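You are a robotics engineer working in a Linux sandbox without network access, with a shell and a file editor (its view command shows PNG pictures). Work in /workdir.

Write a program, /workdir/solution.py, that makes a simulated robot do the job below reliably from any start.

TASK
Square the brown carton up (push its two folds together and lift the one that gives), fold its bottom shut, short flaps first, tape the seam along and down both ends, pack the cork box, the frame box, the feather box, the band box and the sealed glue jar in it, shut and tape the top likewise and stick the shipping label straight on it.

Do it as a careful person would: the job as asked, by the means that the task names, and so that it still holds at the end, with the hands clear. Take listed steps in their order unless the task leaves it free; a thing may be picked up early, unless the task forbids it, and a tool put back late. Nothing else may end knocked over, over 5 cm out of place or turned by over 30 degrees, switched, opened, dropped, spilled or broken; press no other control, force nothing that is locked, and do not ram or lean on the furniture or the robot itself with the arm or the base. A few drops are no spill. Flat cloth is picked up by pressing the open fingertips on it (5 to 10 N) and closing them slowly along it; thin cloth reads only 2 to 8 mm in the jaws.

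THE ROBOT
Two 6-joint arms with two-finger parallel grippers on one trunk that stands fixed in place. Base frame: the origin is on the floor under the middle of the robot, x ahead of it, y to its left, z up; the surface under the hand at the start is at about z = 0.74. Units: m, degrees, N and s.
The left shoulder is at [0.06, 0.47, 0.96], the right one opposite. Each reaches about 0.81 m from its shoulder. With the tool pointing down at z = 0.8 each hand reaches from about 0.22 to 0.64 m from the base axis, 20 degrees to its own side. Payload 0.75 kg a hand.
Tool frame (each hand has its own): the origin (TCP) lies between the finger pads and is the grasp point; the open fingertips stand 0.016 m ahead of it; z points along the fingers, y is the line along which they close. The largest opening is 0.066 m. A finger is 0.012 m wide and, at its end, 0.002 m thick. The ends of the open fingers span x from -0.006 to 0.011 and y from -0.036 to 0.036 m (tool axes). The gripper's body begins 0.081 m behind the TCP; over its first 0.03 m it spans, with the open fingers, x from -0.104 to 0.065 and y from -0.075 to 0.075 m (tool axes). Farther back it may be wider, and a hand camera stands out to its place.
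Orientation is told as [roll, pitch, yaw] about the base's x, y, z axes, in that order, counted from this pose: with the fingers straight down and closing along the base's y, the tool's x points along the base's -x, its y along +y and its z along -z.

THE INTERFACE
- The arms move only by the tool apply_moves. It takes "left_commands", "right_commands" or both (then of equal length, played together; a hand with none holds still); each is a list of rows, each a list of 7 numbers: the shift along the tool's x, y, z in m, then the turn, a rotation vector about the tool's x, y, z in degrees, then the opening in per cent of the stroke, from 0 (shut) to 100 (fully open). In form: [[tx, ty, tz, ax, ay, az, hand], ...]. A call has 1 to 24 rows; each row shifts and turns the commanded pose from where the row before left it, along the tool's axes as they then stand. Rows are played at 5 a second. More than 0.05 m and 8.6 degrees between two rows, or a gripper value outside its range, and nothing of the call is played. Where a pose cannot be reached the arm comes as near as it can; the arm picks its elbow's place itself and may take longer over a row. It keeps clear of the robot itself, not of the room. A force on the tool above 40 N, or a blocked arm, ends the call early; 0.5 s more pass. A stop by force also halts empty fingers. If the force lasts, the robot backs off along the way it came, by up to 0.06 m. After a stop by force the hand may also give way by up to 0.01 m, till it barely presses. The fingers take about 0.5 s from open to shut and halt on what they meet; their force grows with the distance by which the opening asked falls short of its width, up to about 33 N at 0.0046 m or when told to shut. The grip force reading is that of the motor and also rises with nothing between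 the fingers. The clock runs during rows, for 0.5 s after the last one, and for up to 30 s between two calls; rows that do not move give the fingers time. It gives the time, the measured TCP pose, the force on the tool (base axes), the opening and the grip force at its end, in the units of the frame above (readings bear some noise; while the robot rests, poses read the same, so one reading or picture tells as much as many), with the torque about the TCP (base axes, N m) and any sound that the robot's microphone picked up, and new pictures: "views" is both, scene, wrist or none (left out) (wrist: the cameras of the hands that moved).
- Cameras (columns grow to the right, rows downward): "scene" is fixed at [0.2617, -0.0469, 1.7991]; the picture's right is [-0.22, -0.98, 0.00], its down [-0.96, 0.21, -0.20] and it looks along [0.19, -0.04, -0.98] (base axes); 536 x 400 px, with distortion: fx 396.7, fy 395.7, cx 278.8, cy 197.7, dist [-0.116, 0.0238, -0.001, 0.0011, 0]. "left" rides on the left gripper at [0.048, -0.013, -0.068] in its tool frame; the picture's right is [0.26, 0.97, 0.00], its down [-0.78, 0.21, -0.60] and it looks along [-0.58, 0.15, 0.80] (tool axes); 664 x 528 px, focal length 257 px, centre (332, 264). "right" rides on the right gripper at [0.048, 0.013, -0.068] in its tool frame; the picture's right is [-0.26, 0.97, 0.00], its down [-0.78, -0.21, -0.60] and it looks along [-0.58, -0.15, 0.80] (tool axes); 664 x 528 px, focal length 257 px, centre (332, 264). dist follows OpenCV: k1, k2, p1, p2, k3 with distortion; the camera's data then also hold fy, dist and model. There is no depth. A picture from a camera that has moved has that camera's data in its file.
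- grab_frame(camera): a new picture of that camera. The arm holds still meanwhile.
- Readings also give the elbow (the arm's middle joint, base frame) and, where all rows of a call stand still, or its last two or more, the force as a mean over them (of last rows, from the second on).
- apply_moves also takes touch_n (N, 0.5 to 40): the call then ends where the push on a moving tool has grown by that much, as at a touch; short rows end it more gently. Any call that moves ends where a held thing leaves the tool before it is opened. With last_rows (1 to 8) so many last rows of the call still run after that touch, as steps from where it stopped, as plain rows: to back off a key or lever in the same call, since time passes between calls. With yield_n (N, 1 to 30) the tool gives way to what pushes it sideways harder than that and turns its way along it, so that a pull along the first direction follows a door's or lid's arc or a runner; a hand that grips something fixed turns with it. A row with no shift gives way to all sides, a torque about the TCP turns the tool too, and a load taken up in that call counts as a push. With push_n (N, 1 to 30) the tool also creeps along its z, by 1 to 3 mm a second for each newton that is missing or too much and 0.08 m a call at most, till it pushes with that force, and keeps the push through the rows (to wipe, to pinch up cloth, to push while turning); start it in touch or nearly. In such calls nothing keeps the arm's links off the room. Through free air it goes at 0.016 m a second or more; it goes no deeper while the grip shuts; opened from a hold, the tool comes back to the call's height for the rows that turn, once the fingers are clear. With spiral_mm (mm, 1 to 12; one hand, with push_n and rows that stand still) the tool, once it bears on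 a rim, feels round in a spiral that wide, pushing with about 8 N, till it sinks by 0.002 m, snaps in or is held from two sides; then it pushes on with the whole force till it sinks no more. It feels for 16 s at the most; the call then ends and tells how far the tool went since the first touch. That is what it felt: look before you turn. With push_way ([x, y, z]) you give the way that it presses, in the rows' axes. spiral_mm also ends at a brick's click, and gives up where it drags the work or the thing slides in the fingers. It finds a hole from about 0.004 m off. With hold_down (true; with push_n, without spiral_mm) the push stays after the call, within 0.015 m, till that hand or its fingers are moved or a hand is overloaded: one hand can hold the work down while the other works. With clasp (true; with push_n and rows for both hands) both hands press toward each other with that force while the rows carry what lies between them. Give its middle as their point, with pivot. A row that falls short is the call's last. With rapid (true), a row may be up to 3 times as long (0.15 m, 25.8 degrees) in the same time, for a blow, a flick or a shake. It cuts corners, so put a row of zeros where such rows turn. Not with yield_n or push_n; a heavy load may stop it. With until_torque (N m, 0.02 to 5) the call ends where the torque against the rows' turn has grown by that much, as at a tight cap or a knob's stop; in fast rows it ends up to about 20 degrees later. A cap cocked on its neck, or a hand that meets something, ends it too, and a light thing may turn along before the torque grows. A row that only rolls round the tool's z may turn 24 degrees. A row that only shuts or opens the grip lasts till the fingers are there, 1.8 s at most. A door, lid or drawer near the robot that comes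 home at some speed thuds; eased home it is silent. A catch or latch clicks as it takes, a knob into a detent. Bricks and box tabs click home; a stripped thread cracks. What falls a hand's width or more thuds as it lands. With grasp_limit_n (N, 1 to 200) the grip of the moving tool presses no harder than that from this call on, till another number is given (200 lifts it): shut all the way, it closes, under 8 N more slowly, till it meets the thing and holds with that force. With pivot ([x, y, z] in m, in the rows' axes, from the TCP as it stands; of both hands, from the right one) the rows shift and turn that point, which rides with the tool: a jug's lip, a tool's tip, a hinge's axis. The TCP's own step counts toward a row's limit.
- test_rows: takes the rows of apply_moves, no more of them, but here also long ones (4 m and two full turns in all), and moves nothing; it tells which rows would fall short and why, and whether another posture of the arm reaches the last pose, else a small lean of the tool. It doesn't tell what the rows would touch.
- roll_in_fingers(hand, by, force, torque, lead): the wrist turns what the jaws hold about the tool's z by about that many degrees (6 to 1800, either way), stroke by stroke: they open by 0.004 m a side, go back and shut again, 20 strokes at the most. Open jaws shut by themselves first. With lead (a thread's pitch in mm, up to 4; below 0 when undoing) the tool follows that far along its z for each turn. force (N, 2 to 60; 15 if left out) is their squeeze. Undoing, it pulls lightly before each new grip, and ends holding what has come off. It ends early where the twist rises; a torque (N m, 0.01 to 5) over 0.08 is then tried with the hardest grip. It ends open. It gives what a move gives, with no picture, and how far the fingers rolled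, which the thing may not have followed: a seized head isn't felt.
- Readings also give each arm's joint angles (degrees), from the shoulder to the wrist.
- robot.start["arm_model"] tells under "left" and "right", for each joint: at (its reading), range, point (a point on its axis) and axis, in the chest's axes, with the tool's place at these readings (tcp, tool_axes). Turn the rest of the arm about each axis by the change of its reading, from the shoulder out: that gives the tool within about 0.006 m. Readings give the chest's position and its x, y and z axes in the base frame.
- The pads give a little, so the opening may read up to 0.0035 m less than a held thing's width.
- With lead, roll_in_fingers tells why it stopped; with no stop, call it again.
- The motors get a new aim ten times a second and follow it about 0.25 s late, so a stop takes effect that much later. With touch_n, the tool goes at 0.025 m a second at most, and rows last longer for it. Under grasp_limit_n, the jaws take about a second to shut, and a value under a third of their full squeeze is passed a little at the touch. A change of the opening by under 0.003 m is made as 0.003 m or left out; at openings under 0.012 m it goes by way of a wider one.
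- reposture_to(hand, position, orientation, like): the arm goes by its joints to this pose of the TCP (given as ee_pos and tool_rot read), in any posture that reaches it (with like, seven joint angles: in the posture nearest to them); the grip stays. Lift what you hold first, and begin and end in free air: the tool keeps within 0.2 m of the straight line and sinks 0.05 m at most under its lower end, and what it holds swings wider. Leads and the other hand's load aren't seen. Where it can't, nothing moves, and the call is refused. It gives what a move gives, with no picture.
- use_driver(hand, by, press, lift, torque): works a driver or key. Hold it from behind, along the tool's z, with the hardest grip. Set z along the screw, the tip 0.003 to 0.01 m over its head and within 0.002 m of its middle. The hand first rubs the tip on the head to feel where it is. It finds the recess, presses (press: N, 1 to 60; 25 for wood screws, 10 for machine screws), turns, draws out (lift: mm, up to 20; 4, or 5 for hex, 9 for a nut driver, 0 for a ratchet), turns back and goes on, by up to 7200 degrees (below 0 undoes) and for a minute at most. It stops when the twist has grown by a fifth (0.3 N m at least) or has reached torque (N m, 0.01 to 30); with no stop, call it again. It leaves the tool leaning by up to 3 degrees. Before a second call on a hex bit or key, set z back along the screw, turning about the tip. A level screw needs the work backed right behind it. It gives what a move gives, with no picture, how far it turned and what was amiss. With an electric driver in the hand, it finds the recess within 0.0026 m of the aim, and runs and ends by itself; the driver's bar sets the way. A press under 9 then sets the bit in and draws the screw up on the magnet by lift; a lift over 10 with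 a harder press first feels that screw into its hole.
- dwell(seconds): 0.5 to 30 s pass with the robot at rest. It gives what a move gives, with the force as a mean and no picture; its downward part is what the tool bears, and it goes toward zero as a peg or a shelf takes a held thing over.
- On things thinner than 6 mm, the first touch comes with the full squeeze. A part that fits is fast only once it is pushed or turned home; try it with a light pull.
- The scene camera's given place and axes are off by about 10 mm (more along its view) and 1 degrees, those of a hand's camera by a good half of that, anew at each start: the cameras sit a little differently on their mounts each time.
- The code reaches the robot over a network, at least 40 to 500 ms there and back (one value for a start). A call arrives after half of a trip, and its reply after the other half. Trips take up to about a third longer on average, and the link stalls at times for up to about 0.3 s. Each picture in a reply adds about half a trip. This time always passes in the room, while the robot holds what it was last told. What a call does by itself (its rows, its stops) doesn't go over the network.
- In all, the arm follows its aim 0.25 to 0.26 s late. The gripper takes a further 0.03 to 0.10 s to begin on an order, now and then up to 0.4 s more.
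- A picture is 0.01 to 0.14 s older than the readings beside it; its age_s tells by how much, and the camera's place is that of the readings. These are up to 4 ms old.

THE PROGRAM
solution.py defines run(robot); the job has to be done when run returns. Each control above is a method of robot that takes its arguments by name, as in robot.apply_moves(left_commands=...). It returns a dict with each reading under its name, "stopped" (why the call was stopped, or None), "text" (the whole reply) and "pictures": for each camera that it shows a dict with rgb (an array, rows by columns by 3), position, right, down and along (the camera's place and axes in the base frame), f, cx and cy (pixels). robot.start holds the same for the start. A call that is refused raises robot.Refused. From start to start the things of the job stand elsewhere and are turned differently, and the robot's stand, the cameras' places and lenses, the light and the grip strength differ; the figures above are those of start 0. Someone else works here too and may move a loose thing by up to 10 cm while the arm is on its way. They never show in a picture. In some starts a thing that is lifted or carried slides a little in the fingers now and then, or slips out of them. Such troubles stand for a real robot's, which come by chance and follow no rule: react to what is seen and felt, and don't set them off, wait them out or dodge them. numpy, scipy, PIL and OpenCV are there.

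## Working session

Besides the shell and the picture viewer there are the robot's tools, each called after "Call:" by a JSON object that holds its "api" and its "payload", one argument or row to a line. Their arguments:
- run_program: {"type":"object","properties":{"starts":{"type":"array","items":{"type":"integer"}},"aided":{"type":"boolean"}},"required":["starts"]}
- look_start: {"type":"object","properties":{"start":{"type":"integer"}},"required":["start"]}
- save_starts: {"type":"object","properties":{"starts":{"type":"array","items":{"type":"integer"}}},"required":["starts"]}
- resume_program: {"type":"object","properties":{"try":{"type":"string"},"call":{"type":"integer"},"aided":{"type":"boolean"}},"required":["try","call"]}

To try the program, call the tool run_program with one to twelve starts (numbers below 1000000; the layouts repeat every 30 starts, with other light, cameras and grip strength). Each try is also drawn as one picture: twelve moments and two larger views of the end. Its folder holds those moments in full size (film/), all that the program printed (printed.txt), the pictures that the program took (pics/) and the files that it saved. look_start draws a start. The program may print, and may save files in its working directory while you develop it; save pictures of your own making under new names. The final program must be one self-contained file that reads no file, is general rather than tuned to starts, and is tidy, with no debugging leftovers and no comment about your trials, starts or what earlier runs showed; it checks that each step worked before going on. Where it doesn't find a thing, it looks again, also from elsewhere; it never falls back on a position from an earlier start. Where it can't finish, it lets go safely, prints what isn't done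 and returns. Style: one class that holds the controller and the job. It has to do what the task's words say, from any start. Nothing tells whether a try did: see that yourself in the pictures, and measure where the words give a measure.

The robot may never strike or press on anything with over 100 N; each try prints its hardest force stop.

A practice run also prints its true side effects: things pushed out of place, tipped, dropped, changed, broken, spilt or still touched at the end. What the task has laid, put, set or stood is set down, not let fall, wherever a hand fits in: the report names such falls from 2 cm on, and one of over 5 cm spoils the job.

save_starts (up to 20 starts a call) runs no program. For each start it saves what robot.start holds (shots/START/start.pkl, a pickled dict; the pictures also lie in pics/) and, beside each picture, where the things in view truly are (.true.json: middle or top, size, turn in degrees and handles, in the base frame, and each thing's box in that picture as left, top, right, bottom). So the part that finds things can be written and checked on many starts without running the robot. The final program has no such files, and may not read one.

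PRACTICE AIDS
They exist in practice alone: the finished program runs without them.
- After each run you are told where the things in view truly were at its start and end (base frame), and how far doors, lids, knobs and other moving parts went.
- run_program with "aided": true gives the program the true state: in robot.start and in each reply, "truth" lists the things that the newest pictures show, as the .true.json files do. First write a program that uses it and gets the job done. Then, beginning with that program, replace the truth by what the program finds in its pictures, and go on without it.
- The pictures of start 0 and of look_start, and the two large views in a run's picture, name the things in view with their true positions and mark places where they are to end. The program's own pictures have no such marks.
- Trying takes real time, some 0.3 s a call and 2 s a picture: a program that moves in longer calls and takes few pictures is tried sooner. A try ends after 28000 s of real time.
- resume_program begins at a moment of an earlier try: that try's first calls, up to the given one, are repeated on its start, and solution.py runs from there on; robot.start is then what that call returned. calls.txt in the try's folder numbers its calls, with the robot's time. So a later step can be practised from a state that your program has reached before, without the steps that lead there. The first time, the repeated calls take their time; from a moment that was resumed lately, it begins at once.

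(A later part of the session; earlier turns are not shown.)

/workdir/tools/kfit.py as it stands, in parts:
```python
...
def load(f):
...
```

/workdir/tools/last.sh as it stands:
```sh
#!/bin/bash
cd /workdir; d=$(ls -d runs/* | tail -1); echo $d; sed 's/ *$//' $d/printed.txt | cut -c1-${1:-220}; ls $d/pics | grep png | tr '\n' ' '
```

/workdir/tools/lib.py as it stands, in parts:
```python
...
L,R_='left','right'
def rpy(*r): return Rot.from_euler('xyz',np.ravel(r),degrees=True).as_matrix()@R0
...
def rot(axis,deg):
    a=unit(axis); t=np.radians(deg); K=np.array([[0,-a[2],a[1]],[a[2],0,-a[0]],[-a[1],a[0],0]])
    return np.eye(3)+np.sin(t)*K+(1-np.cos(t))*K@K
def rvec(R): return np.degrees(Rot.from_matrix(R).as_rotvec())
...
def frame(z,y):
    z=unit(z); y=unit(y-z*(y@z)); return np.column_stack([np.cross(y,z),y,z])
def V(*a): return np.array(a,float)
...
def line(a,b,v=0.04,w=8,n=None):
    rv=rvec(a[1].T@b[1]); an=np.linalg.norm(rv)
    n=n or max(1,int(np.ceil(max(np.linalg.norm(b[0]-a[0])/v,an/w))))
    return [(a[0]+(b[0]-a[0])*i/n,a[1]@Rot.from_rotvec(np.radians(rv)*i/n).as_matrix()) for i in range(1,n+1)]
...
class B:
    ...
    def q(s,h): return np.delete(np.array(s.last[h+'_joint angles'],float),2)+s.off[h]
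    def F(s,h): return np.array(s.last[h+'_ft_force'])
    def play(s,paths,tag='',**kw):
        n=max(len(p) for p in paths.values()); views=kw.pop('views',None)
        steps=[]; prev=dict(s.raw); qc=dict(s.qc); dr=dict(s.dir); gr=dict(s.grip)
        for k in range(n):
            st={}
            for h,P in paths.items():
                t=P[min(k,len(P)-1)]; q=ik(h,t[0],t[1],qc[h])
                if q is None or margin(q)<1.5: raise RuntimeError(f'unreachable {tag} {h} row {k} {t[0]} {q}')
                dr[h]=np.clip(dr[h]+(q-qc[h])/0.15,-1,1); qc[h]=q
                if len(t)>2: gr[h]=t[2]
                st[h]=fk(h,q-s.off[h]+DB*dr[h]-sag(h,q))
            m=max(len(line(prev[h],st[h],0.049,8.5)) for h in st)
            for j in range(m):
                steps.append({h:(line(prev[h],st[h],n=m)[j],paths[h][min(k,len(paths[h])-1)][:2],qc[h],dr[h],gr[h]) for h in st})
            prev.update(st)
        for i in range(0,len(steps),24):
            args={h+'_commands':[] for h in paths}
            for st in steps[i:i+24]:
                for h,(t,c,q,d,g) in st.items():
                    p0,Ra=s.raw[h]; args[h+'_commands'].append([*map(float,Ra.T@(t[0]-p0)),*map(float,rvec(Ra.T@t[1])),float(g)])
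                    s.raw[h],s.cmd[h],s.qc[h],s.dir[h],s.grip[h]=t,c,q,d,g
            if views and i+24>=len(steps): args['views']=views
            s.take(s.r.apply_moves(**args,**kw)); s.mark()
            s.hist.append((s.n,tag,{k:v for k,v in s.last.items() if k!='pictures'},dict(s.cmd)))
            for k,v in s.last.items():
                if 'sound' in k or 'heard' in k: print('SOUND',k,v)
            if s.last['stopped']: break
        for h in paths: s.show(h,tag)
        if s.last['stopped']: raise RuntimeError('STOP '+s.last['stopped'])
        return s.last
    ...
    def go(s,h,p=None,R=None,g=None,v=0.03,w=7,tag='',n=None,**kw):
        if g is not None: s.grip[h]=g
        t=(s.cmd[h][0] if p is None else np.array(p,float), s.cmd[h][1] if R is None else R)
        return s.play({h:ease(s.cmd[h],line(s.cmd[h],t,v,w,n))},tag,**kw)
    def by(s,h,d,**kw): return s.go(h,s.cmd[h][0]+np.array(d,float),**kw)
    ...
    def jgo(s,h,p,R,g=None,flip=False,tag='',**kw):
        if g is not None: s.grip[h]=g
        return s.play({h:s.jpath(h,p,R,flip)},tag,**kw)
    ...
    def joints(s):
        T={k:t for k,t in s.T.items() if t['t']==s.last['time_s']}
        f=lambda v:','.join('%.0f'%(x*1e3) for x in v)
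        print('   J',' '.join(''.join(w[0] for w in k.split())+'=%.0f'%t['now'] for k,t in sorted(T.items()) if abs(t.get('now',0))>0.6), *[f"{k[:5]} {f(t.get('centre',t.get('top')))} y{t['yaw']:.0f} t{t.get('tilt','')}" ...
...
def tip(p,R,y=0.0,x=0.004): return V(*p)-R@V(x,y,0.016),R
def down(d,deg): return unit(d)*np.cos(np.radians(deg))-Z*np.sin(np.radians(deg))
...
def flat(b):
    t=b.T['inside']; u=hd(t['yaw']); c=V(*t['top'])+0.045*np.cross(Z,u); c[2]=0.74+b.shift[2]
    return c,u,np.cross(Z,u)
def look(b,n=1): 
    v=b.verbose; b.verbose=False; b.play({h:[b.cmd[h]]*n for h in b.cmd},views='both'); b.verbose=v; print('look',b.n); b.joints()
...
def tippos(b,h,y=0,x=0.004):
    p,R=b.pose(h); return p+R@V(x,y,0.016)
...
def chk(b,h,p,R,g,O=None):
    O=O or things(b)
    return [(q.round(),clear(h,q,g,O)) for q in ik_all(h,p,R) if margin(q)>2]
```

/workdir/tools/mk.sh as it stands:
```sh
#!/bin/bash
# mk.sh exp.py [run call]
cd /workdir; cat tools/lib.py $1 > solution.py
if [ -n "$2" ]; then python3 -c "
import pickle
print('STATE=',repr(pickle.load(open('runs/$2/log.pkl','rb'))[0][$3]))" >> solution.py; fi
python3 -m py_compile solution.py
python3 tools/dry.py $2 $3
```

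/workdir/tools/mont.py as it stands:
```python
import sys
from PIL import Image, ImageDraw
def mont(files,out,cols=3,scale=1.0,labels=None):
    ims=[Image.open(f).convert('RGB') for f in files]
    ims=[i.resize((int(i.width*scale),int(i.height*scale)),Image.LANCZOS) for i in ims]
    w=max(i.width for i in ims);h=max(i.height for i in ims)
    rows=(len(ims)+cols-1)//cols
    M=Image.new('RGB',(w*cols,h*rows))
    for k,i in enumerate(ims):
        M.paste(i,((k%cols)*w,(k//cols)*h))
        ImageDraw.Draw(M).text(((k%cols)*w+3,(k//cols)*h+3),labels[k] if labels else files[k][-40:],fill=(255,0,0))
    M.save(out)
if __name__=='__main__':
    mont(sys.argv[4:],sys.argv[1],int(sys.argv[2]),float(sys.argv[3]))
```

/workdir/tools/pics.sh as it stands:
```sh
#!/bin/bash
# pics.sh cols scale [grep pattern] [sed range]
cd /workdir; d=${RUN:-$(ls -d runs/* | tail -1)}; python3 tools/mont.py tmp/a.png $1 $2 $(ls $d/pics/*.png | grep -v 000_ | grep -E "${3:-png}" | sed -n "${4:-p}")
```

Call:
{"api": "resume_program", "payload": {
  "try": "019_start0",
  "call": 27,
  "aided": true
}}

```text
start 0: the program ran to its end; ended at 90 s after 20 calls; force stops 0; side effects: order carton front bottom is still touched; picture: runs/022_start0/film.png
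truly, at the start (base frame, m): brown carton middle [0.39, -0.174, 0.742], turned -68.0 degrees; cork box middle [0.325, 0.031, 0.753], turned 174.0 degrees; brown carton inside top [0.348, -0.191, 0.818], turned -68.0 degrees; frame box middle [0.448, 0.032, 0.76], turned 171.0 degrees; feather box middle [0.336, 0.216, 0.755], turned 150.0 degrees; band box middle [0.481, 0.24, 0.754], turned 179.0 degrees; sealed glue jar middle [0.467, 0.149, 0.759], turned -27.0 degrees; shipping label middle [0.568, 0.125, 0.815], turned -110.0 degrees; brown carton left bottom flap middle [0.3, -0.178, 0.748], turned to 0.0 degrees (shut 90.0, open 0.0); brown carton left wall middle [0.378, -0.146, 0.748], turned to 2.0 degrees (shut 90.0, open 0.0); brown carton front bottom flap middle [0.307, -0.208, 0.742], turned to 0.0 degrees (shut 90.0, open 0.0); brown carton left top flap middle [0.457, -0.115, 0.748], turned to 0.0 degrees (shut 90.0, open 0.0); brown carton front top flap middle [0.472, -0.141, 0.742], turned to 0.0 degrees (shut 90.0, open 0.0); brown carton back bottom flap middle [0.363, -0.347, 0.751], turned to 0.0 degrees (shut 90.0, open 0.0); brown carton back wall middle [0.446, -0.313, 0.751], turned to 178.0 degrees (shut 90.0, open 0.0); label feeder middle [0.593, 0.116, 0.777], turned -110.0 degrees
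truly, at the end (base frame, m): brown carton middle [0.426, -0.103, 0.742], turned -110.0 degrees; cork box middle [0.315, 0.128, 0.753], turned 159.0 degrees; brown carton inside top [0.384, -0.088, 0.819], turned -110.0 degrees; frame box middle [0.393, 0.291, 0.76], turned 172.0 degrees; feather box middle [0.336, 0.216, 0.755], turned 150.0 degrees; band box middle [0.481, 0.24, 0.754], turned 179.0 degrees; sealed glue jar middle [0.467, 0.149, 0.759], turned -27.0 degrees; shipping label middle [0.568, 0.125, 0.815], turned -110.0 degrees; brown carton front bottom flap middle [0.343, -0.074, 0.742], turned to -0.0 degrees (shut 90.0, open 0.0); brown carton left bottom flap middle [0.356, -0.046, 0.748], turned to 0.2 degrees (shut 90.0, open 0.0); brown carton back bottom flap middle [0.292, -0.215, 0.751], turned to 0.0 degrees (shut 90.0, open 0.0); brown carton left wall middle [0.436, -0.075, 0.748], turned to 2.0 degrees (shut 90.0, open 0.0); brown carton back wall middle [0.376, -0.245, 0.751], turned to 178.0 degrees (shut 90.0, open 0.0); brown carton back top flap middle [0.46, -0.274, 0.751], turned to 0.0 degrees (shut 90.0, open 0.0); brown carton front top flap middle [0.51, -0.133, 0.742], turned to 0.1 degrees (shut 90.0, open 0.0); brown carton left top flap middle [0.516, -0.103, 0.748], turned to 0.0 degrees (shut 90.0, open 0.0)
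truly, parts that move: brown carton left bottom flap turns from 90 (shut) to 0 (open) degrees: 0 at the start, 0 to 0.2 on the way, 0.2 at the end; brown carton left wall turns from 90 (shut) to 0 (open) degrees: 2 at the start, 2 to 2 on the way, 2 at the end; brown carton front bottom flap turns from 90 (shut) to 0 (open) degrees: 0 at the start, -0.2 to 0 on the way, -0 at the end; brown carton left top flap turns from 90 (shut) to 0 (open) degrees: 0 at the start, 0 to 0 on the way, 0 at the end; brown carton front top flap turns from 90 (shut) to 0 (open) degrees: 0 at the start, 0 to 0.1 on the way, 0.1 at the end; brown carton back bottom flap turns from 90 (shut) to 0 (open) degrees: 0 at the start, 0 to 0 on the way, 0 at the end; brown carton back wall turns from 90 (shut) to 0 (open) degrees: 178 at the start, 178 to 178 on the way, 178 at the end; brown carton back top flap turns from 90 (shut) to 0 (open) degrees: 0 at the start, 0 to 0 on the way, 0 at the end
```

```bash
cd /workdir && tools/last.sh 200; tools/pics.sh 2 1 left '2,5p'
```

```text
runs/022_start0
[(array([ 77.,  51.,  78., -71.,  38.,  14.]), (np.float64(0.002), 'base')), (array([  77.,   51.,   78.,  109.,  -38., -166.]), (np.float64(0.002), 'base'))] [(array([ 22.,  19., 133.,   9.,  24., -5
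look 32
   J bw=178 lw=2 insid 387,-90,820 y-111 t
[ 0.0056 -0.002   0.0094]
look 34
   J bw=178 lw=2 insid 389,-94,821 y-112 t
[ 0.0091 -0.009   0.0038] [-3.8  8.9 11.8]
38 2 FL [-8.1 14.4 20.6] FR [-11.9 -23.8  24.5] ang 2.0 [0.3877, -0.0947, 0.824]
39 4 FL [-6.8 12.3 14.8] FR [ -1.  -18.5   2.3] ang 2.0 [0.3887, -0.0917, 0.821]
40 8 FL [-3.4  7.4 11.8] FR [-0.7  0.2 -5. ] ang 2.0 [0.3887, -0.0907, 0.821]
41 15 FL [-3.4  8.8 11.6] FR [-0.7 -1.1 -5.1] ang 2.0 [0.3887, -0.0907, 0.821]
look 42
   J bw=178 lw=2 rw=2 insid 389,-91,821 y-110 t
43 25 FL [-2.1  7.6 12.7] FR [-1.9 -1.1 -5.8] ang 2.0 [0.3887, -0.0907, 0.821]
44 40 FL [-3.2  8.  12. ] FR [-0.2 -0.1 -4.4] ang 2.0 [0.3887, -0.0907, 0.821]
45 55 FL [-3.9  7.8 13.6] FR [-2.2 -1.3 -3.5] ang 2.0 [0.3887, -0.0907, 0.821]
46 70 FL [-3.9  7.3 12.4] FR [-4.8 -4.1 -0.9] ang 2.0 [0.3887, -0.0907, 0.821]
look 47
   J bw=178 lw=2 insid 389,-91,821 y-110 t

037_left.png 037_right.png 037_scene.png 043_left.png 043_right.png 043_scene.png 045_left.png 045_right.png 045_scene.png 055_left.png 055_right.png 055_scene.png 061_left.png 061_right.png 061_scene.png 
```

View /workdir/tmp/a.png

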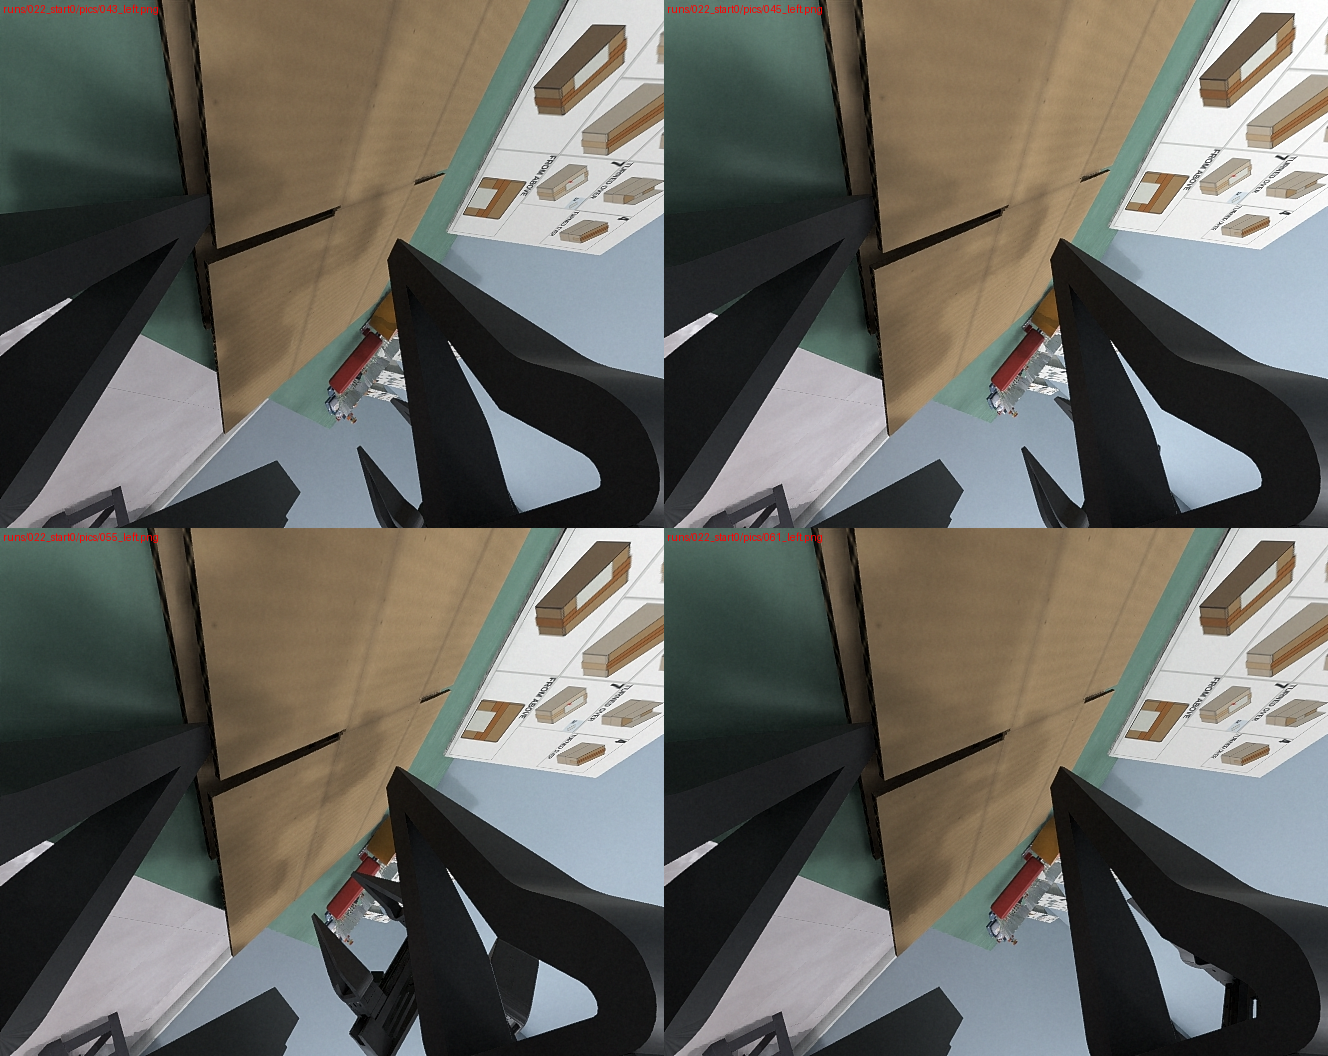

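```bash
cd /workdir && sed -n '26,36p' runs/022_start0/calls.txt | tr '\n' ';'; cat > exp/e14.py <<'E'
def main(b):
    b.verbose=False
    c,u,n=flat(b)
    fl=c-0.105*u; fr=c+0.256*u
    Rr=frame(down(-u,85),-n)
    Q=fr-0.01*n
    b.jgo(R_,*tip(Q+0.015*u+0.05*Z,Rr),g=100); b.go(R_,*tip(Q+0.01*u+0.003*Z,Rr,x=0),v=0.01)
    H=Q-0.151*u+0.0035*Z
    for a in (2,4,8,15,25,40,55,70):
        r=0.141; d=u*np.cos(np.radians(a))+Z*np.sin(np.radians(a))
        b.go(R_,*tip(H+r*d-0.005*Z,frame(down(-u,85-min(a,45)),-n),x=0),v=0.008)
        print(b.n,a,'FL',b.F(L),'FR',b.F(R_),'ang',b.T['left wall']['now'],b.T['inside']['top'])
        if a in(15,70): look(b)
E
tools/mk.sh exp/e14.py 022_start0 34
```

```text
26 53.7 s apply_moves;27 54.6 s apply_moves;28 56.5 s apply_moves;29 59.7 s apply_moves;30 62.8 s apply_moves;31 64.4 s apply_moves;32 65.2 s apply_moves;33 67.3 s apply_moves;34 68.2 s apply_moves;35 73.9 s apply_moves;36 74.8 s apply_moves;
```

Call:
{"api": "resume_program", "payload": {
  "try": "022_start0",
  "call": 34,
  "aided": true
}}

```text
start 0: the program ran to its end; ended at 87 s after 10 calls; force stops 1, the hardest at 44 N; side effects: order carton front bottom is still touched; picture: runs/023_start0/film.png
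truly, at the start (base frame, m): brown carton middle [0.39, -0.174, 0.742], turned -68.0 degrees; cork box middle [0.325, 0.031, 0.753], turned 174.0 degrees; brown carton inside top [0.348, -0.191, 0.818], turned -68.0 degrees; frame box middle [0.448, 0.032, 0.76], turned 171.0 degrees; feather box middle [0.336, 0.216, 0.755], turned 150.0 degrees; band box middle [0.481, 0.24, 0.754], turned 179.0 degrees; sealed glue jar middle [0.467, 0.149, 0.759], turned -27.0 degrees; shipping label middle [0.568, 0.125, 0.815], turned -110.0 degrees; brown carton left bottom flap middle [0.3, -0.178, 0.748], turned to 0.0 degrees (shut 90.0, open 0.0); brown carton left wall middle [0.378, -0.146, 0.748], turned to 2.0 degrees (shut 90.0, open 0.0); brown carton front bottom flap middle [0.307, -0.208, 0.742], turned to 0.0 degrees (shut 90.0, open 0.0); brown carton left top flap middle [0.457, -0.115, 0.748], turned to 0.0 degrees (shut 90.0, open 0.0); brown carton front top flap middle [0.472, -0.141, 0.742], turned to 0.0 degrees (shut 90.0, open 0.0); brown carton back bottom flap middle [0.363, -0.347, 0.751], turned to 0.0 degrees (shut 90.0, open 0.0); brown carton back wall middle [0.446, -0.313, 0.751], turned to 178.0 degrees (shut 90.0, open 0.0); label feeder middle [0.593, 0.116, 0.777], turned -110.0 degrees
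truly, at the end (base frame, m): brown carton middle [0.435, -0.098, 0.75], turned -108.0 degrees; cork box middle [0.315, 0.128, 0.753], turned 159.0 degrees; brown carton inside top [0.395, -0.079, 0.827], turned -108.0 degrees; frame box middle [0.393, 0.291, 0.76], turned 172.0 degrees; feather box middle [0.336, 0.216, 0.755], turned 150.0 degrees; band box middle [0.481, 0.24, 0.754], turned 179.0 degrees; sealed glue jar middle [0.467, 0.149, 0.759], turned -27.0 degrees; shipping label middle [0.568, 0.125, 0.815], turned -110.0 degrees; brown carton front bottom flap middle [0.351, -0.071, 0.75], turned to -0.2 degrees (shut 90.0, open 0.0); brown carton left bottom flap middle [0.366, -0.037, 0.775], turned to -1.0 degrees (shut 90.0, open 0.0); brown carton right wall middle [0.382, -0.264, 0.788], turned to 18.1 degrees (shut 90.0, open 0.0); brown carton right bottom flap middle [0.302, -0.238, 0.788], turned to 1.0 degrees (shut 90.0, open 0.0); brown carton back bottom flap middle [0.309, -0.202, 0.812], turned to 0.1 degrees (shut 90.0, open 0.0); brown carton back wall middle [0.393, -0.229, 0.812], turned to 161.9 degrees (shut 90.0, open 0.0); brown carton left wall middle [0.447, -0.063, 0.775], turned to 18.1 degrees (shut 90.0, open 0.0); brown carton right top flap middle [0.463, -0.29, 0.788], turned to 0.0 degrees (shut 90.0, open 0.0)
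truly, parts that move: brown carton left bottom flap turns from 90 (shut) to 0 (open) degrees: 0 at the start, -1 to 0.2 on the way, -1 at the end; brown carton left wall turns from 90 (shut) to 0 (open) degrees: 2 at the start, 2 to 19.5 on the way, 18.1 at the end; brown carton front bottom flap turns from 90 (shut) to 0 (open) degrees: 0 at the start, -0.2 to 1.4 on the way, -0.2 at the end; brown carton left top flap turns from 90 (shut) to 0 (open) degrees: 0 at the start, 0 to 0 on the way, 0 at the end; brown carton front top flap turns from 90 (shut) to 0 (open) degrees: 0 at the start, 0 to 0.1 on the way, 0.1 at the end; brown carton back bottom flap turns from 90 (shut) to 0 (open) degrees: 0 at the start, 0 to 0.1 on the way, 0.1 at the end; brown carton back wall turns from 90 (shut) to 0 (open) degrees: 178 at the start, 160.5 to 178 on the way, 161.9 at the end; brown carton back top flap turns from 90 (shut) to 0 (open) degrees: 0 at the start, 0 to 0 on the way, 0 at the end
```

```bash
cd /workdir && tools/last.sh 200; tools/pics.sh 3 0.8 'png' '4,9p'
```

```text
runs/023_start0
38 2 FL [-7.  15.2 18.5] FR [ -8.3 -23.2  15.1] ang 2.0 [0.3907, -0.0917, 0.821]
39 4 FL [-5.5 14.6 17.6] FR [  5.  -14.5  -3.6] ang 3.3 [0.3907, -0.0907, 0.821]
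40 8 FL [-6.  14.3 17.2] FR [  4.5 -14.4  -4.3] ang 7.0 [0.3907, -0.0897, 0.821]
41 15 FL [-3.9 13.6 15.8] FR [  4.5 -13.7  -1.9] ang 13.8 [0.3907, -0.0887, 0.821]
look 42
   J bw=166 fbf=1 lw=14 rw=14 insid 391,-89,821 y-110 t
43 25 FL [-7.6 17.7 21.7] FR [  8.6 -11.9 -12.5] ang 19.5 [0.3907, -0.0867, 0.823]
ERR RuntimeError('STOP stopped in row 7 (left hand): the force on the tool passed its limit at 44 N (the readings are from after the stop); the commanded pose is now the measured one') [158, 277, 128,

047_left.png 047_right.png 047_scene.png 057_left.png 057_right.png 057_scene.png 
```

```bash
cd /workdir && cat >> tools/lib.py <<'E'
def ang(b):
    k=max([k for k in('left wall','right wall','back wall') if k in b.T],key=lambda k:b.T[k]['t']); a=b.T[k]['now']
    return 180-a if k=='back wall' else a
E
cat > exp/e15.py <<'E'
def main(b):
    b.verbose=False
    c,u,n=flat(b)
    b.by(R_,0.02*u); b.joints(); b.by(L,0.017*Z,v=0.005); b.by(L,-0.03*n); b.by(L,0.1*Z); look(b)
    c,u,n=flat(b); fl=c-0.105*u
    Rl=frame(down(u,55),n)
    print(chk(b,L,*tip(fl,Rl),100))
    b.jgo(L,*tip(fl-0.01*u+0.1*Z,Rl),g=100); b.go(L,*tip(fl-0.008*u+0.004*Z,Rl,x=0.0),v=0.01); b.by(L,0.008*u)
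    H=c+0.105*u+0.0035*Z
    def at(a,r=0.15,back=0):
        d=u*np.cos(np.radians(a))+Z*np.sin(np.radians(a)); o=np.cross(n,d)
        return tip(H+r*d+(0.0035+back)*o,frame(down(rot(Z,25)@-u,max(35,80-a*0.7)),Z))
    b.jgo(R_,*at(14,0.17),g=0); b.go(R_,*at(14,0.155))
    for a in (14,17,20,25,30,40,50,60,70,80,90,100,110):
        b.go(R_,*at(a,0.143),v=0.008)
        print(b.n,a,'FL %.0f'%(b.F(L)@u),'FR %.0f %.0f'%(b.F(R_)@u,b.F(R_)[2]),'ang',ang(b),b.T['inside']['top'],b.T['inside']['yaw'])
        if a in(60,90,100,110):
            b.go(R_,*at(a,0.143,0.05),v=0.015); look(b)
E
V=1 tools/mk.sh exp/e15.py 023_start0 42 | grep -E 'ERR|array'
```

```text
DRY [(array([ 39.,  66.,  45.,  38.,  62., -87.]), (np.float64(-0.001), 'label feeder')), (array([  39.,   66.,   45., -142.,  -62.,   93.]), (np.float64(-0.001), 'label feeder'))]
```

```bash
cd /workdir && sed -i 's/fl=c-0.105\*u$/fl=c-0.105*u-0.015*n/' exp/e15.py; V=1 tools/mk.sh exp/e15.py 023_start0 42 | grep -E 'ERR|array' | cut -c1-120
```

```text
DRY [(array([ 39.,  62.,  54.,  39.,  59., -90.]), (np.float64(0.007), 'sealed glue jar')), (array([  39.,   62.,   54.,
```

Call:
{"api": "resume_program", "payload": {
  "try": "023_start0",
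  "call": 42,
  "aided": true
}}

```text
start 0: the program ran to its end; ended at 135 s after 31 calls; force stops 0; side effects: order carton left is still touched; picture: runs/024_start0/film.png
truly, at the start (base frame, m): brown carton middle [0.39, -0.174, 0.742], turned -68.0 degrees; cork box middle [0.325, 0.031, 0.753], turned 174.0 degrees; brown carton inside top [0.348, -0.191, 0.818], turned -68.0 degrees; frame box middle [0.448, 0.032, 0.76], turned 171.0 degrees; feather box middle [0.336, 0.216, 0.755], turned 150.0 degrees; band box middle [0.481, 0.24, 0.754], turned 179.0 degrees; sealed glue jar middle [0.467, 0.149, 0.759], turned -27.0 degrees; shipping label middle [0.568, 0.125, 0.815], turned -110.0 degrees; brown carton left bottom flap middle [0.3, -0.178, 0.748], turned to 0.0 degrees (shut 90.0, open 0.0); brown carton left wall middle [0.378, -0.146, 0.748], turned to 2.0 degrees (shut 90.0, open 0.0); brown carton front bottom flap middle [0.307, -0.208, 0.742], turned to 0.0 degrees (shut 90.0, open 0.0); brown carton left top flap middle [0.457, -0.115, 0.748], turned to 0.0 degrees (shut 90.0, open 0.0); brown carton front top flap middle [0.472, -0.141, 0.742], turned to 0.0 degrees (shut 90.0, open 0.0); brown carton back bottom flap middle [0.363, -0.347, 0.751], turned to 0.0 degrees (shut 90.0, open 0.0); brown carton back wall middle [0.446, -0.313, 0.751], turned to 178.0 degrees (shut 90.0, open 0.0); label feeder middle [0.593, 0.116, 0.777], turned -110.0 degrees
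truly, at the end (base frame, m): cork box middle [0.315, 0.128, 0.753], turned 159.0 degrees; brown carton inside top [0.421, -0.017, 0.818], turned -105.0 degrees; frame box middle [0.393, 0.291, 0.76], turned 172.0 degrees; feather box middle [0.336, 0.216, 0.755], turned 150.0 degrees; band box middle [0.481, 0.24, 0.754], turned 179.0 degrees; sealed glue jar middle [0.467, 0.149, 0.759], turned -27.0 degrees; shipping label middle [0.568, 0.125, 0.815], turned -110.0 degrees; brown carton left wall middle [0.472, 0.0, 0.748], turned to 2.0 degrees (shut 90.0, open 0.0); brown carton left bottom flap middle [0.39, 0.023, 0.748], turned to -0.3 degrees (shut 90.0, open 0.0); brown carton front bottom flap middle [0.378, -0.005, 0.742], turned to 0.7 degrees (shut 90.0, open 0.0); brown carton left top flap middle [0.553, -0.022, 0.748], turned to -0.0 degrees (shut 90.0, open 0.0); brown carton front top flap middle [0.549, -0.053, 0.742], turned to 0.4 degrees (shut 90.0, open 0.0); brown carton right wall middle [0.416, -0.203, 0.744], turned to 2.0 degrees (shut 90.0, open 0.0); brown carton back wall middle [0.424, -0.174, 0.751], turned to 178.0 degrees (shut 90.0, open 0.0); brown carton right bottom flap middle [0.334, -0.18, 0.745], turned to 0.4 degrees (shut 90.0, open 0.0); brown carton back bottom flap middle [0.338, -0.15, 0.751], turned to -0.1 degrees (shut 90.0, open 0.0)
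truly, parts that move: brown carton left bottom flap turns from 90 (shut) to 0 (open) degrees: 0 at the start, -0.3 to 0.2 on the way, -0.3 at the end; brown carton left wall turns from 90 (shut) to 0 (open) degrees: 2 at the start, 2 to 13.8 on the way, 2 at the end; brown carton front bottom flap turns from 90 (shut) to 0 (open) degrees: 0 at the start, -0.1 to 1.2 on the way, 0.7 at the end; brown carton left top flap turns from 90 (shut) to 0 (open) degrees: 0 at the start, 0 to 0 on the way, -0 at the end; brown carton front top flap turns from 90 (shut) to 0 (open) degrees: 0 at the start, 0 to 0.4 on the way, 0.4 at the end; brown carton back bottom flap turns from 90 (shut) to 0 (open) degrees: 0 at the start, -0.1 to 0.1 on the way, -0.1 at the end; brown carton back wall turns from 90 (shut) to 0 (open) degrees: 178 at the start, 166.2 to 178 on the way, 178 at the end; brown carton back top flap turns from 90 (shut) to 0 (open) degrees: 0 at the start, 0 to 0.1 on the way, 0.1 at the end
```

```bash
cd /workdir && tools/last.sh 150; tools/pics.sh 3 0.8 'scene'
```

```text
runs/024_start0
   J bw=178 lw=2 rw=2 insid 393,-90,821 y-110 t
look 47
   J bw=178 lw=2 rw=2 insid 377,-96,900 y-112 t
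[(array([ 41.,  62.,  53.,  39.,  59., -90.]), (np.float64(0.016), 'sealed glue jar')), (array([  41.,   62.,   53., -141.,  -59.,   90.]), (np.float6
53 14 FL -6 FR 3 2 ang 2.0 [0.4257, -0.0197, 0.82] -105.0
54 17 FL -7 FR -1 -5 ang 2.0 [0.4257, -0.0197, 0.82] -105.0
55 20 FL -6 FR 0 -5 ang 2.0 [0.4257, -0.0197, 0.82] -105.0
56 25 FL -7 FR 0 -6 ang 2.0 [0.4257, -0.0197, 0.82] -105.0
57 30 FL -6 FR -0 -5 ang 2.0 [0.4257, -0.0197, 0.82] -105.0
58 40 FL -6 FR -0 -2 ang 2.0 [0.4257, -0.0197, 0.82] -105.0
59 50 FL -6 FR 1 1 ang 2.0 [0.4257, -0.0197, 0.82] -105.0
60 60 FL -6 FR 2 1 ang 2.0 [0.4257, -0.0197, 0.82] -105.0
look 62
   J bw=178 fbf=1 lw=2 rw=2 insid 426,-20,820 y-105 t
63 70 FL -6 FR 1 -4 ang 2.0 [0.4257, -0.0197, 0.82] -105.0
64 80 FL -5 FR 3 1 ang 2.0 [0.4257, -0.0197, 0.82] -105.0
65 90 FL -6 FR 4 2 ang 2.0 [0.4257, -0.0197, 0.82] -105.0
look 67
   J bw=178 fbf=1 lw=2 rw=2 insid 426,-20,820 y-105 t
68 100 FL -6 FR 5 2 ang 2.0 [0.4257, -0.0197, 0.82] -105.0
look 70
   J bw=178 fbf=1 lw=2 rw=2 insid 426,-20,820 y-105 t
71 110 FL -5 FR 4 2 ang 2.0 [0.4257, -0.0197, 0.82] -105.0
look 73
   J bw=178 fbf=1 lw=2 rw=2 insid 426,-20,820 y-105 t

059_left.png 059_right.png 059_scene.png 065_left.png 065_right.png 065_scene.png 084_left.png 084_right.png 084_scene.png 090_left.png 090_right.png 090_scene.png 093_left.png 093_right.png 093_scene.png 096_left.png 096_right.png 096_scene.png 
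```

```bash
cd /workdir && cat > exp/e16.py <<'E'
def main(b):
    b.verbose=False
    c,u,n=flat(b)
    P=c+0.01*u-0.1225*n
    Rl=frame(down(rot(Z,-8)@n,47),Z)
    print(chk(b,L,*tip(P+0.004*Z,Rl),0)[0])
    b.by(L,0.08*Z)
    b.jgo(L,*tip(P-0.015*n+0.1*Z,Rl),g=0,flip=None); b.go(L,*tip(P-0.012*n+0.008*Z,Rl),v=0.01)
    b.by(L,0.017*n,v=0.004); print(tippos(b,L)-P)
    b.by(L,-0.02*Z,v=0.004); look(b); print(tippos(b,L)-P,b.F(L))
    c,u,n=flat(b); H=c+0.105*u+0.0035*Z-0.01*n
    def at(a,r=0.15,back=0):
        d=u*np.cos(np.radians(a))+Z*np.sin(np.radians(a)); o=np.cross(n,d)
        return tip(H+r*d+(0.005+back)*o,frame(down(-u,max(35,85-a*0.8)),-n),x=0)
    p,R=at(2,0.162); b.jgo(R_,p+0.05*Z,R,g=100); b.go(R_,p,v=0.01)
    for a in (2,4,8,15,25,40,50,60,70,80,90,100,110,120):
        b.go(R_,*at(a,0.143),v=0.008)
        print(b.n,a,'FL',b.F(L).round(),'FR %.0f %.0f'%(b.F(R_)@u,b.F(R_)[2]),'ang',ang(b),b.T['inside']['top'],b.T['inside']['yaw'],b.q(R_).round())
        if a in(60,90,110,120):
            b.go(R_,*at(a-20,0.143,0.03),v=0.01); look(b)
E
V=1 tools/mk.sh exp/e16.py 019_start0 27 | grep -E 'ERR|array|FL' | cut -c1-150
```

```text
DRY (array([ 77.,  50.,  82., -65.,  35.,  11.]), (np.float64(-0.014), 'base'))
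DRY 37 2 FL [-2.  0. -4.] FR 0 -5 ang 2.0 [0.3777, -0.0877, 0.82] -109.0 [ 24.  19. 135.  12.  23. -59.]
DRY 38 4 FL [-2.  0. -4.] FR 0 -5 ang 2.0 [0.3777, -0.0877, 0.82] -109.0 [ 22.  15. 136.  16.  22. -63.]
DRY 39 8 FL [-2.  0. -4.] FR 0 -5 ang 2.0 [0.3777, -0.0877, 0.82] -109.0 [ 21.  13. 138.  23.  22. -72.]
DRY 40 15 FL [-2.  0. -4.] FR 0 -5 ang 2.0 [0.3777, -0.0877, 0.82] -109.0 [ 18.   9. 140.  36.  24. -86.]
DRY 41 25 FL [-2.  0. -4.] FR 0 -5 ang 2.0 [0.3777, -0.0877, 0.82] -109.0 [  14.    5.  142.   51.   27. -102.]
DRY 42 40 FL [-2.  0. -4.] FR 0 -5 ang 2.0 [0.3777, -0.0877, 0.82] -109.0 [  10.    2.  144.   69.   34. -121.]
DRY 43 50 FL [-2.  0. -4.] FR 0 -5 ang 2.0 [0.3777, -0.0877, 0.82] -109.0 [   9.    2.  144.   80.   40. -131.]
DRY 44 60 FL [-2.  0. -4.] FR 0 -5 ang 2.0 [0.3777, -0.0877, 0.82] -109.0 [   9.    6.  145.   91.   45. -140.]
DRY 47 70 FL [-2.  0. -4.] FR 0 -5 ang 2.0 [0.3777, -0.0877, 0.82] -109.0 [  13.    4.  142.   94.   45. -139.]
DRY 48 80 FL [-2.  0. -4.] FR 0 -5 ang 2.0 [0.3777, -0.0877, 0.82] -109.0 [  17.    6.  139.   95.   41. -135.]
DRY 49 90 FL [-2.  0. -4.] FR 0 -5 ang 2.0 [0.3777, -0.0877, 0.82] -109.0 [  21.    7.  136.   96.   39. -132.]
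DRY 52 100 FL [-2.  0. -4.] FR 0 -5 ang 2.0 [0.3777, -0.0877, 0.82] -109.0 [  25.   10.  132.   99.   36. -131.]
DRY 53 110 FL [-2.  0. -4.] FR 0 -5 ang 2.0 [0.3777, -0.0877, 0.82] -109.0 [  28.   13.  129.  101.   34. -132.]
DRY 56 120 FL [-2.  0. -4.] FR 0 -5 ang 2.0 [0.3777, -0.0877, 0.82] -109.0 [  31.   17.  125.  104.   33. -133.]
```

```bash
cd /workdir && sed -i 's/@n,47),Z)/@n,47),-Z)/; s/rot(Z,-8)@n/rot(Z,-3)@n/' exp/e16.py; V=1 tools/mk.sh exp/e16.py 019_start0 27 | grep -E 'ERR|array' | cut -c1-150
```

```text
DRY (array([  78.,   51.,   81.,  -63.,   39., -167.]), (np.float64(0.003), 'base'))
```

Call:
{"api": "resume_program", "payload": {
  "try": "019_start0",
  "call": 27,
  "aided": true
}}

```text
start 0: the program ran to its end; ended at 117 s after 32 calls; force stops 0; side effects: none; picture: runs/025_start0/film.png
truly, at the start (base frame, m): brown carton middle [0.39, -0.174, 0.742], turned -68.0 degrees; cork box middle [0.325, 0.031, 0.753], turned 174.0 degrees; brown carton inside top [0.348, -0.191, 0.818], turned -68.0 degrees; frame box middle [0.448, 0.032, 0.76], turned 171.0 degrees; feather box middle [0.336, 0.216, 0.755], turned 150.0 degrees; band box middle [0.481, 0.24, 0.754], turned 179.0 degrees; sealed glue jar middle [0.467, 0.149, 0.759], turned -27.0 degrees; shipping label middle [0.568, 0.125, 0.815], turned -110.0 degrees; brown carton left bottom flap middle [0.3, -0.178, 0.748], turned to 0.0 degrees (shut 90.0, open 0.0); brown carton left wall middle [0.378, -0.146, 0.748], turned to 2.0 degrees (shut 90.0, open 0.0); brown carton front bottom flap middle [0.307, -0.208, 0.742], turned to 0.0 degrees (shut 90.0, open 0.0); brown carton left top flap middle [0.457, -0.115, 0.748], turned to 0.0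 degrees (shut 90.0, open 0.0); brown carton front top flap middle [0.472, -0.141, 0.742], turned to 0.0 degrees (shut 90.0, open 0.0); brown carton back bottom flap middle [0.363, -0.347, 0.751], turned to 0.0 degrees (shut 90.0, open 0.0); brown carton back wall middle [0.446, -0.313, 0.751], turned to 178.0 degrees (shut 90.0, open 0.0); label feeder middle [0.593, 0.116, 0.777], turned -110.0 degrees
truly, at the end (base frame, m): brown carton middle [0.416, -0.086, 0.742], turned -108.0 degrees; cork box middle [0.315, 0.128, 0.753], turned 159.0 degrees; brown carton inside top [0.374, -0.072, 0.818], turned -108.0 degrees; frame box middle [0.393, 0.291, 0.76], turned 172.0 degrees; feather box middle [0.336, 0.216, 0.755], turned 150.0 degrees; band box middle [0.481, 0.24, 0.754], turned 179.0 degrees; sealed glue jar middle [0.467, 0.149, 0.759], turned -27.0 degrees; shipping label middle [0.568, 0.125, 0.815], turned -110.0 degrees; brown carton front bottom flap middle [0.332, -0.058, 0.742], turned to 0.0 degrees (shut 90.0, open 0.0); brown carton left bottom flap middle [0.345, -0.03, 0.748], turned to 0.0 degrees (shut 90.0, open 0.0); brown carton left wall middle [0.426, -0.057, 0.748], turned to 2.0 degrees (shut 90.0, open 0.0); brown carton back wall middle [0.369, -0.228, 0.751], turned to 178.0 degrees (shut 90.0, open 0.0); brown carton back bottom flap middle [0.285, -0.2, 0.751], turned to 0.0 degrees (shut 90.0, open 0.0); brown carton back top flap middle [0.454, -0.256, 0.751], turned to 0.0 degrees (shut 90.0, open 0.0); brown carton left top flap middle [0.506, -0.084, 0.748], turned to 0.0 degrees (shut 90.0, open 0.0); brown carton front top flap middle [0.5, -0.113, 0.742], turned to 0.1 degrees (shut 90.0, open 0.0)
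truly, parts that move: brown carton left bottom flap turns from 90 (shut) to 0 (open) degrees: 0 at the start, 0 to 0 on the way, 0 at the end; brown carton left wall turns from 90 (shut) to 0 (open) degrees: 2 at the start, 2 to 2 on the way, 2 at the end; brown carton front bottom flap turns from 90 (shut) to 0 (open) degrees: 0 at the start, 0 to 0 on the way, 0 at the end; brown carton left top flap turns from 90 (shut) to 0 (open) degrees: 0 at the start, 0 to 0 on the way, 0 at the end; brown carton front top flap turns from 90 (shut) to 0 (open) degrees: 0 at the start, 0 to 0.1 on the way, 0.1 at the end; brown carton back bottom flap turns from 90 (shut) to 0 (open) degrees: 0 at the start, 0 to 0 on the way, 0 at the end; brown carton back wall turns from 90 (shut) to 0 (open) degrees: 178 at the start, 178 to 178 on the way, 178 at the end; brown carton back top flap turns from 90 (shut) to 0 (open) degrees: 0 at the start, 0 to 0 on the way, 0 at the end
```

```bash
cd /workdir && tools/last.sh 110; tools/pics.sh 3 0.8 'scene'
```

```text
runs/025_start0
(array([  78.,   51.,   81.,  -63.,   39., -167.]), (np.float64(0.003), 'base'))
[0.0003 0.0027 0.0749]
look 34
   J bw=178 lw=2 insid 378,-88,820 y-109 t
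[0.0034 0.0028 0.0567] [-1.7  4.4  3.4]
38 2 FL [-1.  5.  2.] FR 5 2 ang 2.0 [0.3777, -0.0767, 0.821] -108.0 [ 23.  18. 135.  13.  23. -60.]
39 4 FL [-1.  5.  2.] FR -4 -3 ang 2.0 [0.3787, -0.0747, 0.82] -108.0 [ 23.  16. 136.  17.  23. -64.]
40 8 FL [-2.  5.  3.] FR -4 -2 ang 2.0 [0.3787, -0.0747, 0.82] -108.0 [ 21.  14. 137.  23.  23. -71.]
41 15 FL [-0.  6.  2.] FR -4 -5 ang 2.0 [0.3787, -0.0747, 0.82] -108.0 [ 18.  10. 140.  36.  24. -86.]
42 25 FL [-1.  6.  3.] FR -4 -5 ang 2.0 [0.3787, -0.0747, 0.82] -108.0 [  14.    6.  142.   51.   27. -103.]
43 40 FL [-1.  5.  3.] FR -4 -4 ang 2.0 [0.3787, -0.0747, 0.82] -108.0 [  10.    3.  144.   70.   35. -121.]
44 50 FL [-1.  6.  2.] FR -3 -0 ang 2.0 [0.3787, -0.0747, 0.82] -108.0 [   9.    2.  144.   80.   40. -131.]
45 60 FL [-1.  6.  2.] FR 0 4 ang 2.0 [0.3787, -0.0747, 0.82] -108.0 [   9.    5.  144.   91.   45. -140.]
look 47
   J bw=178 lw=2 rw=2 insid 379,-75,820 y-108 t
48 70 FL [-1.  5.  2.] FR 0 -3 ang 2.0 [0.3787, -0.0747, 0.82] -108.0 [  13.    4.  142.   94.   45. -138.]
49 80 FL [-1.  6.  3.] FR 5 2 ang 2.0 [0.3787, -0.0747, 0.82] -108.0 [  17.    5.  139.   95.   42. -135.]
50 90 FL [-1.  6.  2.] FR 4 1 ang 2.0 [0.3787, -0.0747, 0.82] -108.0 [  21.    7.  136.   97.   39. -133.]
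look 52
   J bw=178 lw=2 insid 379,-75,820 y-108 t
53 100 FL [-1.  5.  2.] FR 4 1 ang 2.0 [0.3787, -0.0747, 0.82] -108.0 [  25.    9.  133.   99.   37. -132.]
54 110 FL [-1.  5.  2.] FR 6 2 ang 2.0 [0.3787, -0.0747, 0.82] -108.0 [  28.   12.  129.  101.   35. -132.]
look 56
   J bw=178 lw=2 insid 379,-75,820 y-108 t
57 120 FL [-0.  5.  3.] FR 5 3 ang 2.0 [0.3787, -0.0747, 0.82] -108.0 [  31.   16.  126.  104.   33. -132.]
look 59
   J bw=178 lw=2 insid 379,-75,820 y-108 t

037_left.png 037_right.png 037_scene.png 046_left.png 046_right.png 046_scene.png 062_left.png 062_right.png 062_scene.png 068_left.png 068_right.png 068_scene.png 073_left.png 073_right.png 073_scene.png 077_left.png 077_right.png 077_scene.png 
```

```bash
cd /workdir && cat > tools/hist.py <<'E'
import pickle,sys,glob,numpy as np
d=sorted(glob.glob('/workdir/runs/*'))[-1] if sys.argv[1]=='-' else glob.glob(f'/workdir/runs/{sys.argv[1]}*')[0]
log,h=pickle.load(open(d+'/log.pkl','rb'))
std=('time_s','left_','right_','chest','left joints allow','right joints allow')
for n,t,r,c in h:
    x=[l for l in r['text'].split('\n') if not l.startswith(std)]
    if x and int(sys.argv[2])<=n<=int(sys.argv[3]): print(n,[l[:400] for l in x])
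E
python3 tools/hist.py - 28 33
```

```text
31 ["left hand out of reach, approached as far as the arm can: row 3 (row 3: the arm would meet the robot's body; short by 0.005 m and 0.0 degrees)"]
```

```bash
cd /workdir && python3 - <<'E'
s=open('tools/lib.py').read()
s=s.replace("""            if s.last['stopped']: break
""","""            x=[l for l in s.last['text'].split('\\n') if not l.startswith(('time_s','left_','right_','chest','left joints allow','right joints allow'))]
            if x: print('NOTE',s.n,[l[:250] for l in x])
            if 'out of reach' in s.last['text']: raise RuntimeError('short')
            if s.last['stopped']: break
""").replace("""            for k,v in s.last.items():
                if 'sound' in k or 'heard' in k: print('SOUND',k,v)
""","")
open('tools/lib.py','w').write(s)
E
cat > exp/e17.py <<'E'
import re
def main(b):
    b.verbose=False
    b.jgo(R_,V(0.3,-0.65,1.05),rpy(0,0,0))
    def probe(h,way,end):
        a=b.raw[h]; P=way+line(way[-1],end,n=20); rows=[]
        for t in P: rows.append([*map(float,a[1].T@(t[0]-a[0])),*map(float,rvec(a[1].T@t[1])),0.]); a=t
        tx=b.r.test_rows(**{h+'_commands':rows})['text']; m=re.search(r'row (\d+)',tx)
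        print(way[-1][0],'->',P[int(m.group(1))-1][0] if m else None,tx[:230].replace('\n',' | ') if not m or 'body' not in tx else re.search(r'short by [\d.]+',tx).group(0) if 'short by' in tx else tx[:200])
    R=rpy(0,0,0); b.jgo(L,V(0.33,0.15,1.0),R,g=0)
    for x,y in ((0.1,0.15),(0.1,0.0),(0.0,0.0),(0.15,0.0),(0.18,0.0),(0.2,0.0),(0.22,0.0),(0.25,0),(0.2,0.2)):
        probe(L,[(V(x,y,1.0),R),(V(x,y,0.9),R)],(V(x,y,0.7),R))
    for y,z in ((0,0.83),(0,0.8),(0,0.77),(0,0.74),(0,0.70),(0.2,0.8),(0.2,0.74)):
        probe(L,[(V(0.33,y,z),R)],(V(0.13,y,z),R))
    R=rpy(0,0,170)
    for y,z in ((0,0.74),(0,0.70),(0.15,0.66),(0.15,0.62)):
        probe(L,[(V(0.36,0.15,0.9),rpy(0,0,-90)),(V(0.36,y,z),rpy(0,0,-179))],(V(0.16,y,z),rpy(0,0,-179)))
E
tools/mk.sh exp/e17.py
```

```text
DRY ERR AttributeError("'Fake' object has no attribute 'test_rows'") [159, 282, 278]
```

Call:
{"api": "run_program", "payload": {
  "starts": [0],
  "aided": true
}}

```text
start 0: the program ran to its end; ended at 9 s after 22 calls; force stops 0; side effects: none; picture: runs/026_start0/film.png
truly, at the start (base frame, m): brown carton middle [0.39, -0.174, 0.742], turned -68.0 degrees; cork box middle [0.325, 0.031, 0.753], turned 174.0 degrees; brown carton inside top [0.348, -0.191, 0.818], turned -68.0 degrees; frame box middle [0.448, 0.032, 0.76], turned 171.0 degrees; feather box middle [0.336, 0.216, 0.755], turned 150.0 degrees; band box middle [0.481, 0.24, 0.754], turned 179.0 degrees; sealed glue jar middle [0.467, 0.149, 0.759], turned -27.0 degrees; shipping label middle [0.568, 0.125, 0.815], turned -110.0 degrees; brown carton left bottom flap middle [0.3, -0.178, 0.748], turned to 0.0 degrees (shut 90.0, open 0.0); brown carton left wall middle [0.378, -0.146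, 0.748], turned to 2.0 degrees (shut 90.0, open 0.0); brown carton front bottom flap middle [0.307, -0.208, 0.742], turned to 0.0 degrees (shut 90.0, open 0.0); brown carton left top flap middle [0.457, -0.115, 0.748], turned to 0.0 degrees (shut 90.0, open 0.0); brown carton front top flap middle [0.472, -0.141, 0.742], turned to 0.0 degrees (shut 90.0, open 0.0); brown carton back bottom flap middle [0.363, -0.347, 0.751], turned to 0.0 degrees (shut 90.0, open 0.0); brown carton back wall middle [0.446, -0.313, 0.751], turned to 178.0 degrees (shut 90.0, open 0.0); label feeder middle [0.593, 0.116, 0.777], turned -110.0 degrees
truly, at the end (base frame, m): brown carton middle [0.39, -0.174, 0.742], turned -68.0 degrees; cork box middle [0.325, 0.031, 0.753], turned 174.0 degrees; brown carton inside top [0.348, -0.191, 0.818], turned -68.0 degrees; frame box middle [0.448, 0.032, 0.76], turned 171.0 degrees; feather box middle [0.336, 0.216, 0.755], turned 150.0 degrees; band box middle [0.481, 0.24, 0.754], turned 179.0 degrees; sealed glue jar middle [0.467, 0.149, 0.759], turned -27.0 degrees; shipping label middle [0.568, 0.125, 0.815], turned -110.0 degrees; glued skirt middle [0.355, -0.758, 0.781], turned 90.0 degrees; glued skirt middle [0.445, -0.758, 0.781], turned 90.0 degrees; glued skirt middle [0.4, -0.842, 0.781], turned 90.0 degrees; label feeder middle [0.593, 0.116, 0.777], turned -110.0 degrees; glued skirt middle [0.535, -0.758, 0.781], turned 90.0 degrees; red tape gun middle [0.476, -0.519, 0.769], turned 13.0 degrees; glued skirt middle [0.49, -0.842, 0.781], turned 90.0 degrees; brown carton left top flap middle [0.457, -0.115, 0.748], turned to 0.0 degrees (shut 90.0, open 0.0)
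truly, parts that move: brown carton left bottom flap turns from 90 (shut) to 0 (open) degrees: 0 at the start, 0 to 0 on the way, 0 at the end; brown carton left wall turns from 90 (shut) to 0 (open) degrees: 2 at the start, 2 to 2 on the way, 2 at the end; brown carton front bottom flap turns from 90 (shut) to 0 (open) degrees: 0 at the start, 0 to 0 on the way, 0 at the end; brown carton left top flap turns from 90 (shut) to 0 (open) degrees: 0 at the start, 0 to 0 on the way, 0 at the end; brown carton front top flap turns from 90 (shut) to 0 (open) degrees: 0 at the start, 0 to 0 on the way, 0 at the end; brown carton back bottom flap turns from 90 (shut) to 0 (open) degrees: 0 at the start, 0 to 0 on the way, 0 at the end; brown carton back wall turns from 90 (shut) to 0 (open) degrees: 178 at the start, 178 to 178 on the way, 178 at the end
```

```bash
cd /workdir && tools/last.sh 300
```

```text
runs/026_start0
[0.1  0.15 0.9 ] -> [0.1  0.15 0.84] short by 0.008
[0.1 0.  0.9] -> [0.1  0.   0.84] short by 0.005
[0.  0.  0.9] -> [0.   0.   0.84] short by 0.006
[0.15 0.   0.9 ] -> [0.15 0.   0.84] short by 0.005
[0.18 0.   0.9 ] -> [0.18 0.   0.84] short by 0.004
[0.2 0.  0.9] -> [0.2  0.   0.78] short by 0.004
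[0.22 0.   0.9 ] -> [0.22 0.   0.75] short by 0.007
[0.25 0.   0.9 ] -> None every row is in reach
[0.2 0.2 0.9] -> [0.2  0.2  0.78] short by 0.006
[0.33 0.   0.83] -> [0.18 0.   0.83] short by 0.007
[0.33 0.   0.8 ] -> [0.18 0.   0.8 ] short by 0.012
[0.33 0.   0.77] -> [0.2  0.   0.77] short by 0.004
[0.33 0.   0.74] -> [0.23 0.   0.74] short by 0.012
[0.33 0.   0.7 ] -> [0.23 0.   0.7 ] short by 0.01
[0.33 0.2  0.8 ] -> [0.19 0.2  0.8 ] short by 0.004
[0.33 0.2  0.74] -> [0.23 0.2  0.74] short by 0.011
[0.36 0.   0.74] -> [0.21 0.   0.74] short by 0.004
[0.36 0.   0.7 ] -> [0.28 0.   0.7 ] short by 0.01
[0.36 0.15 0.66] -> [0.28 0.15 0.66] short by 0.01
[0.36 0.15 0.62] -> [0.2  0.15 0.62] short by 0.006

000_left.png 000_right.png 000_scene.png 
```

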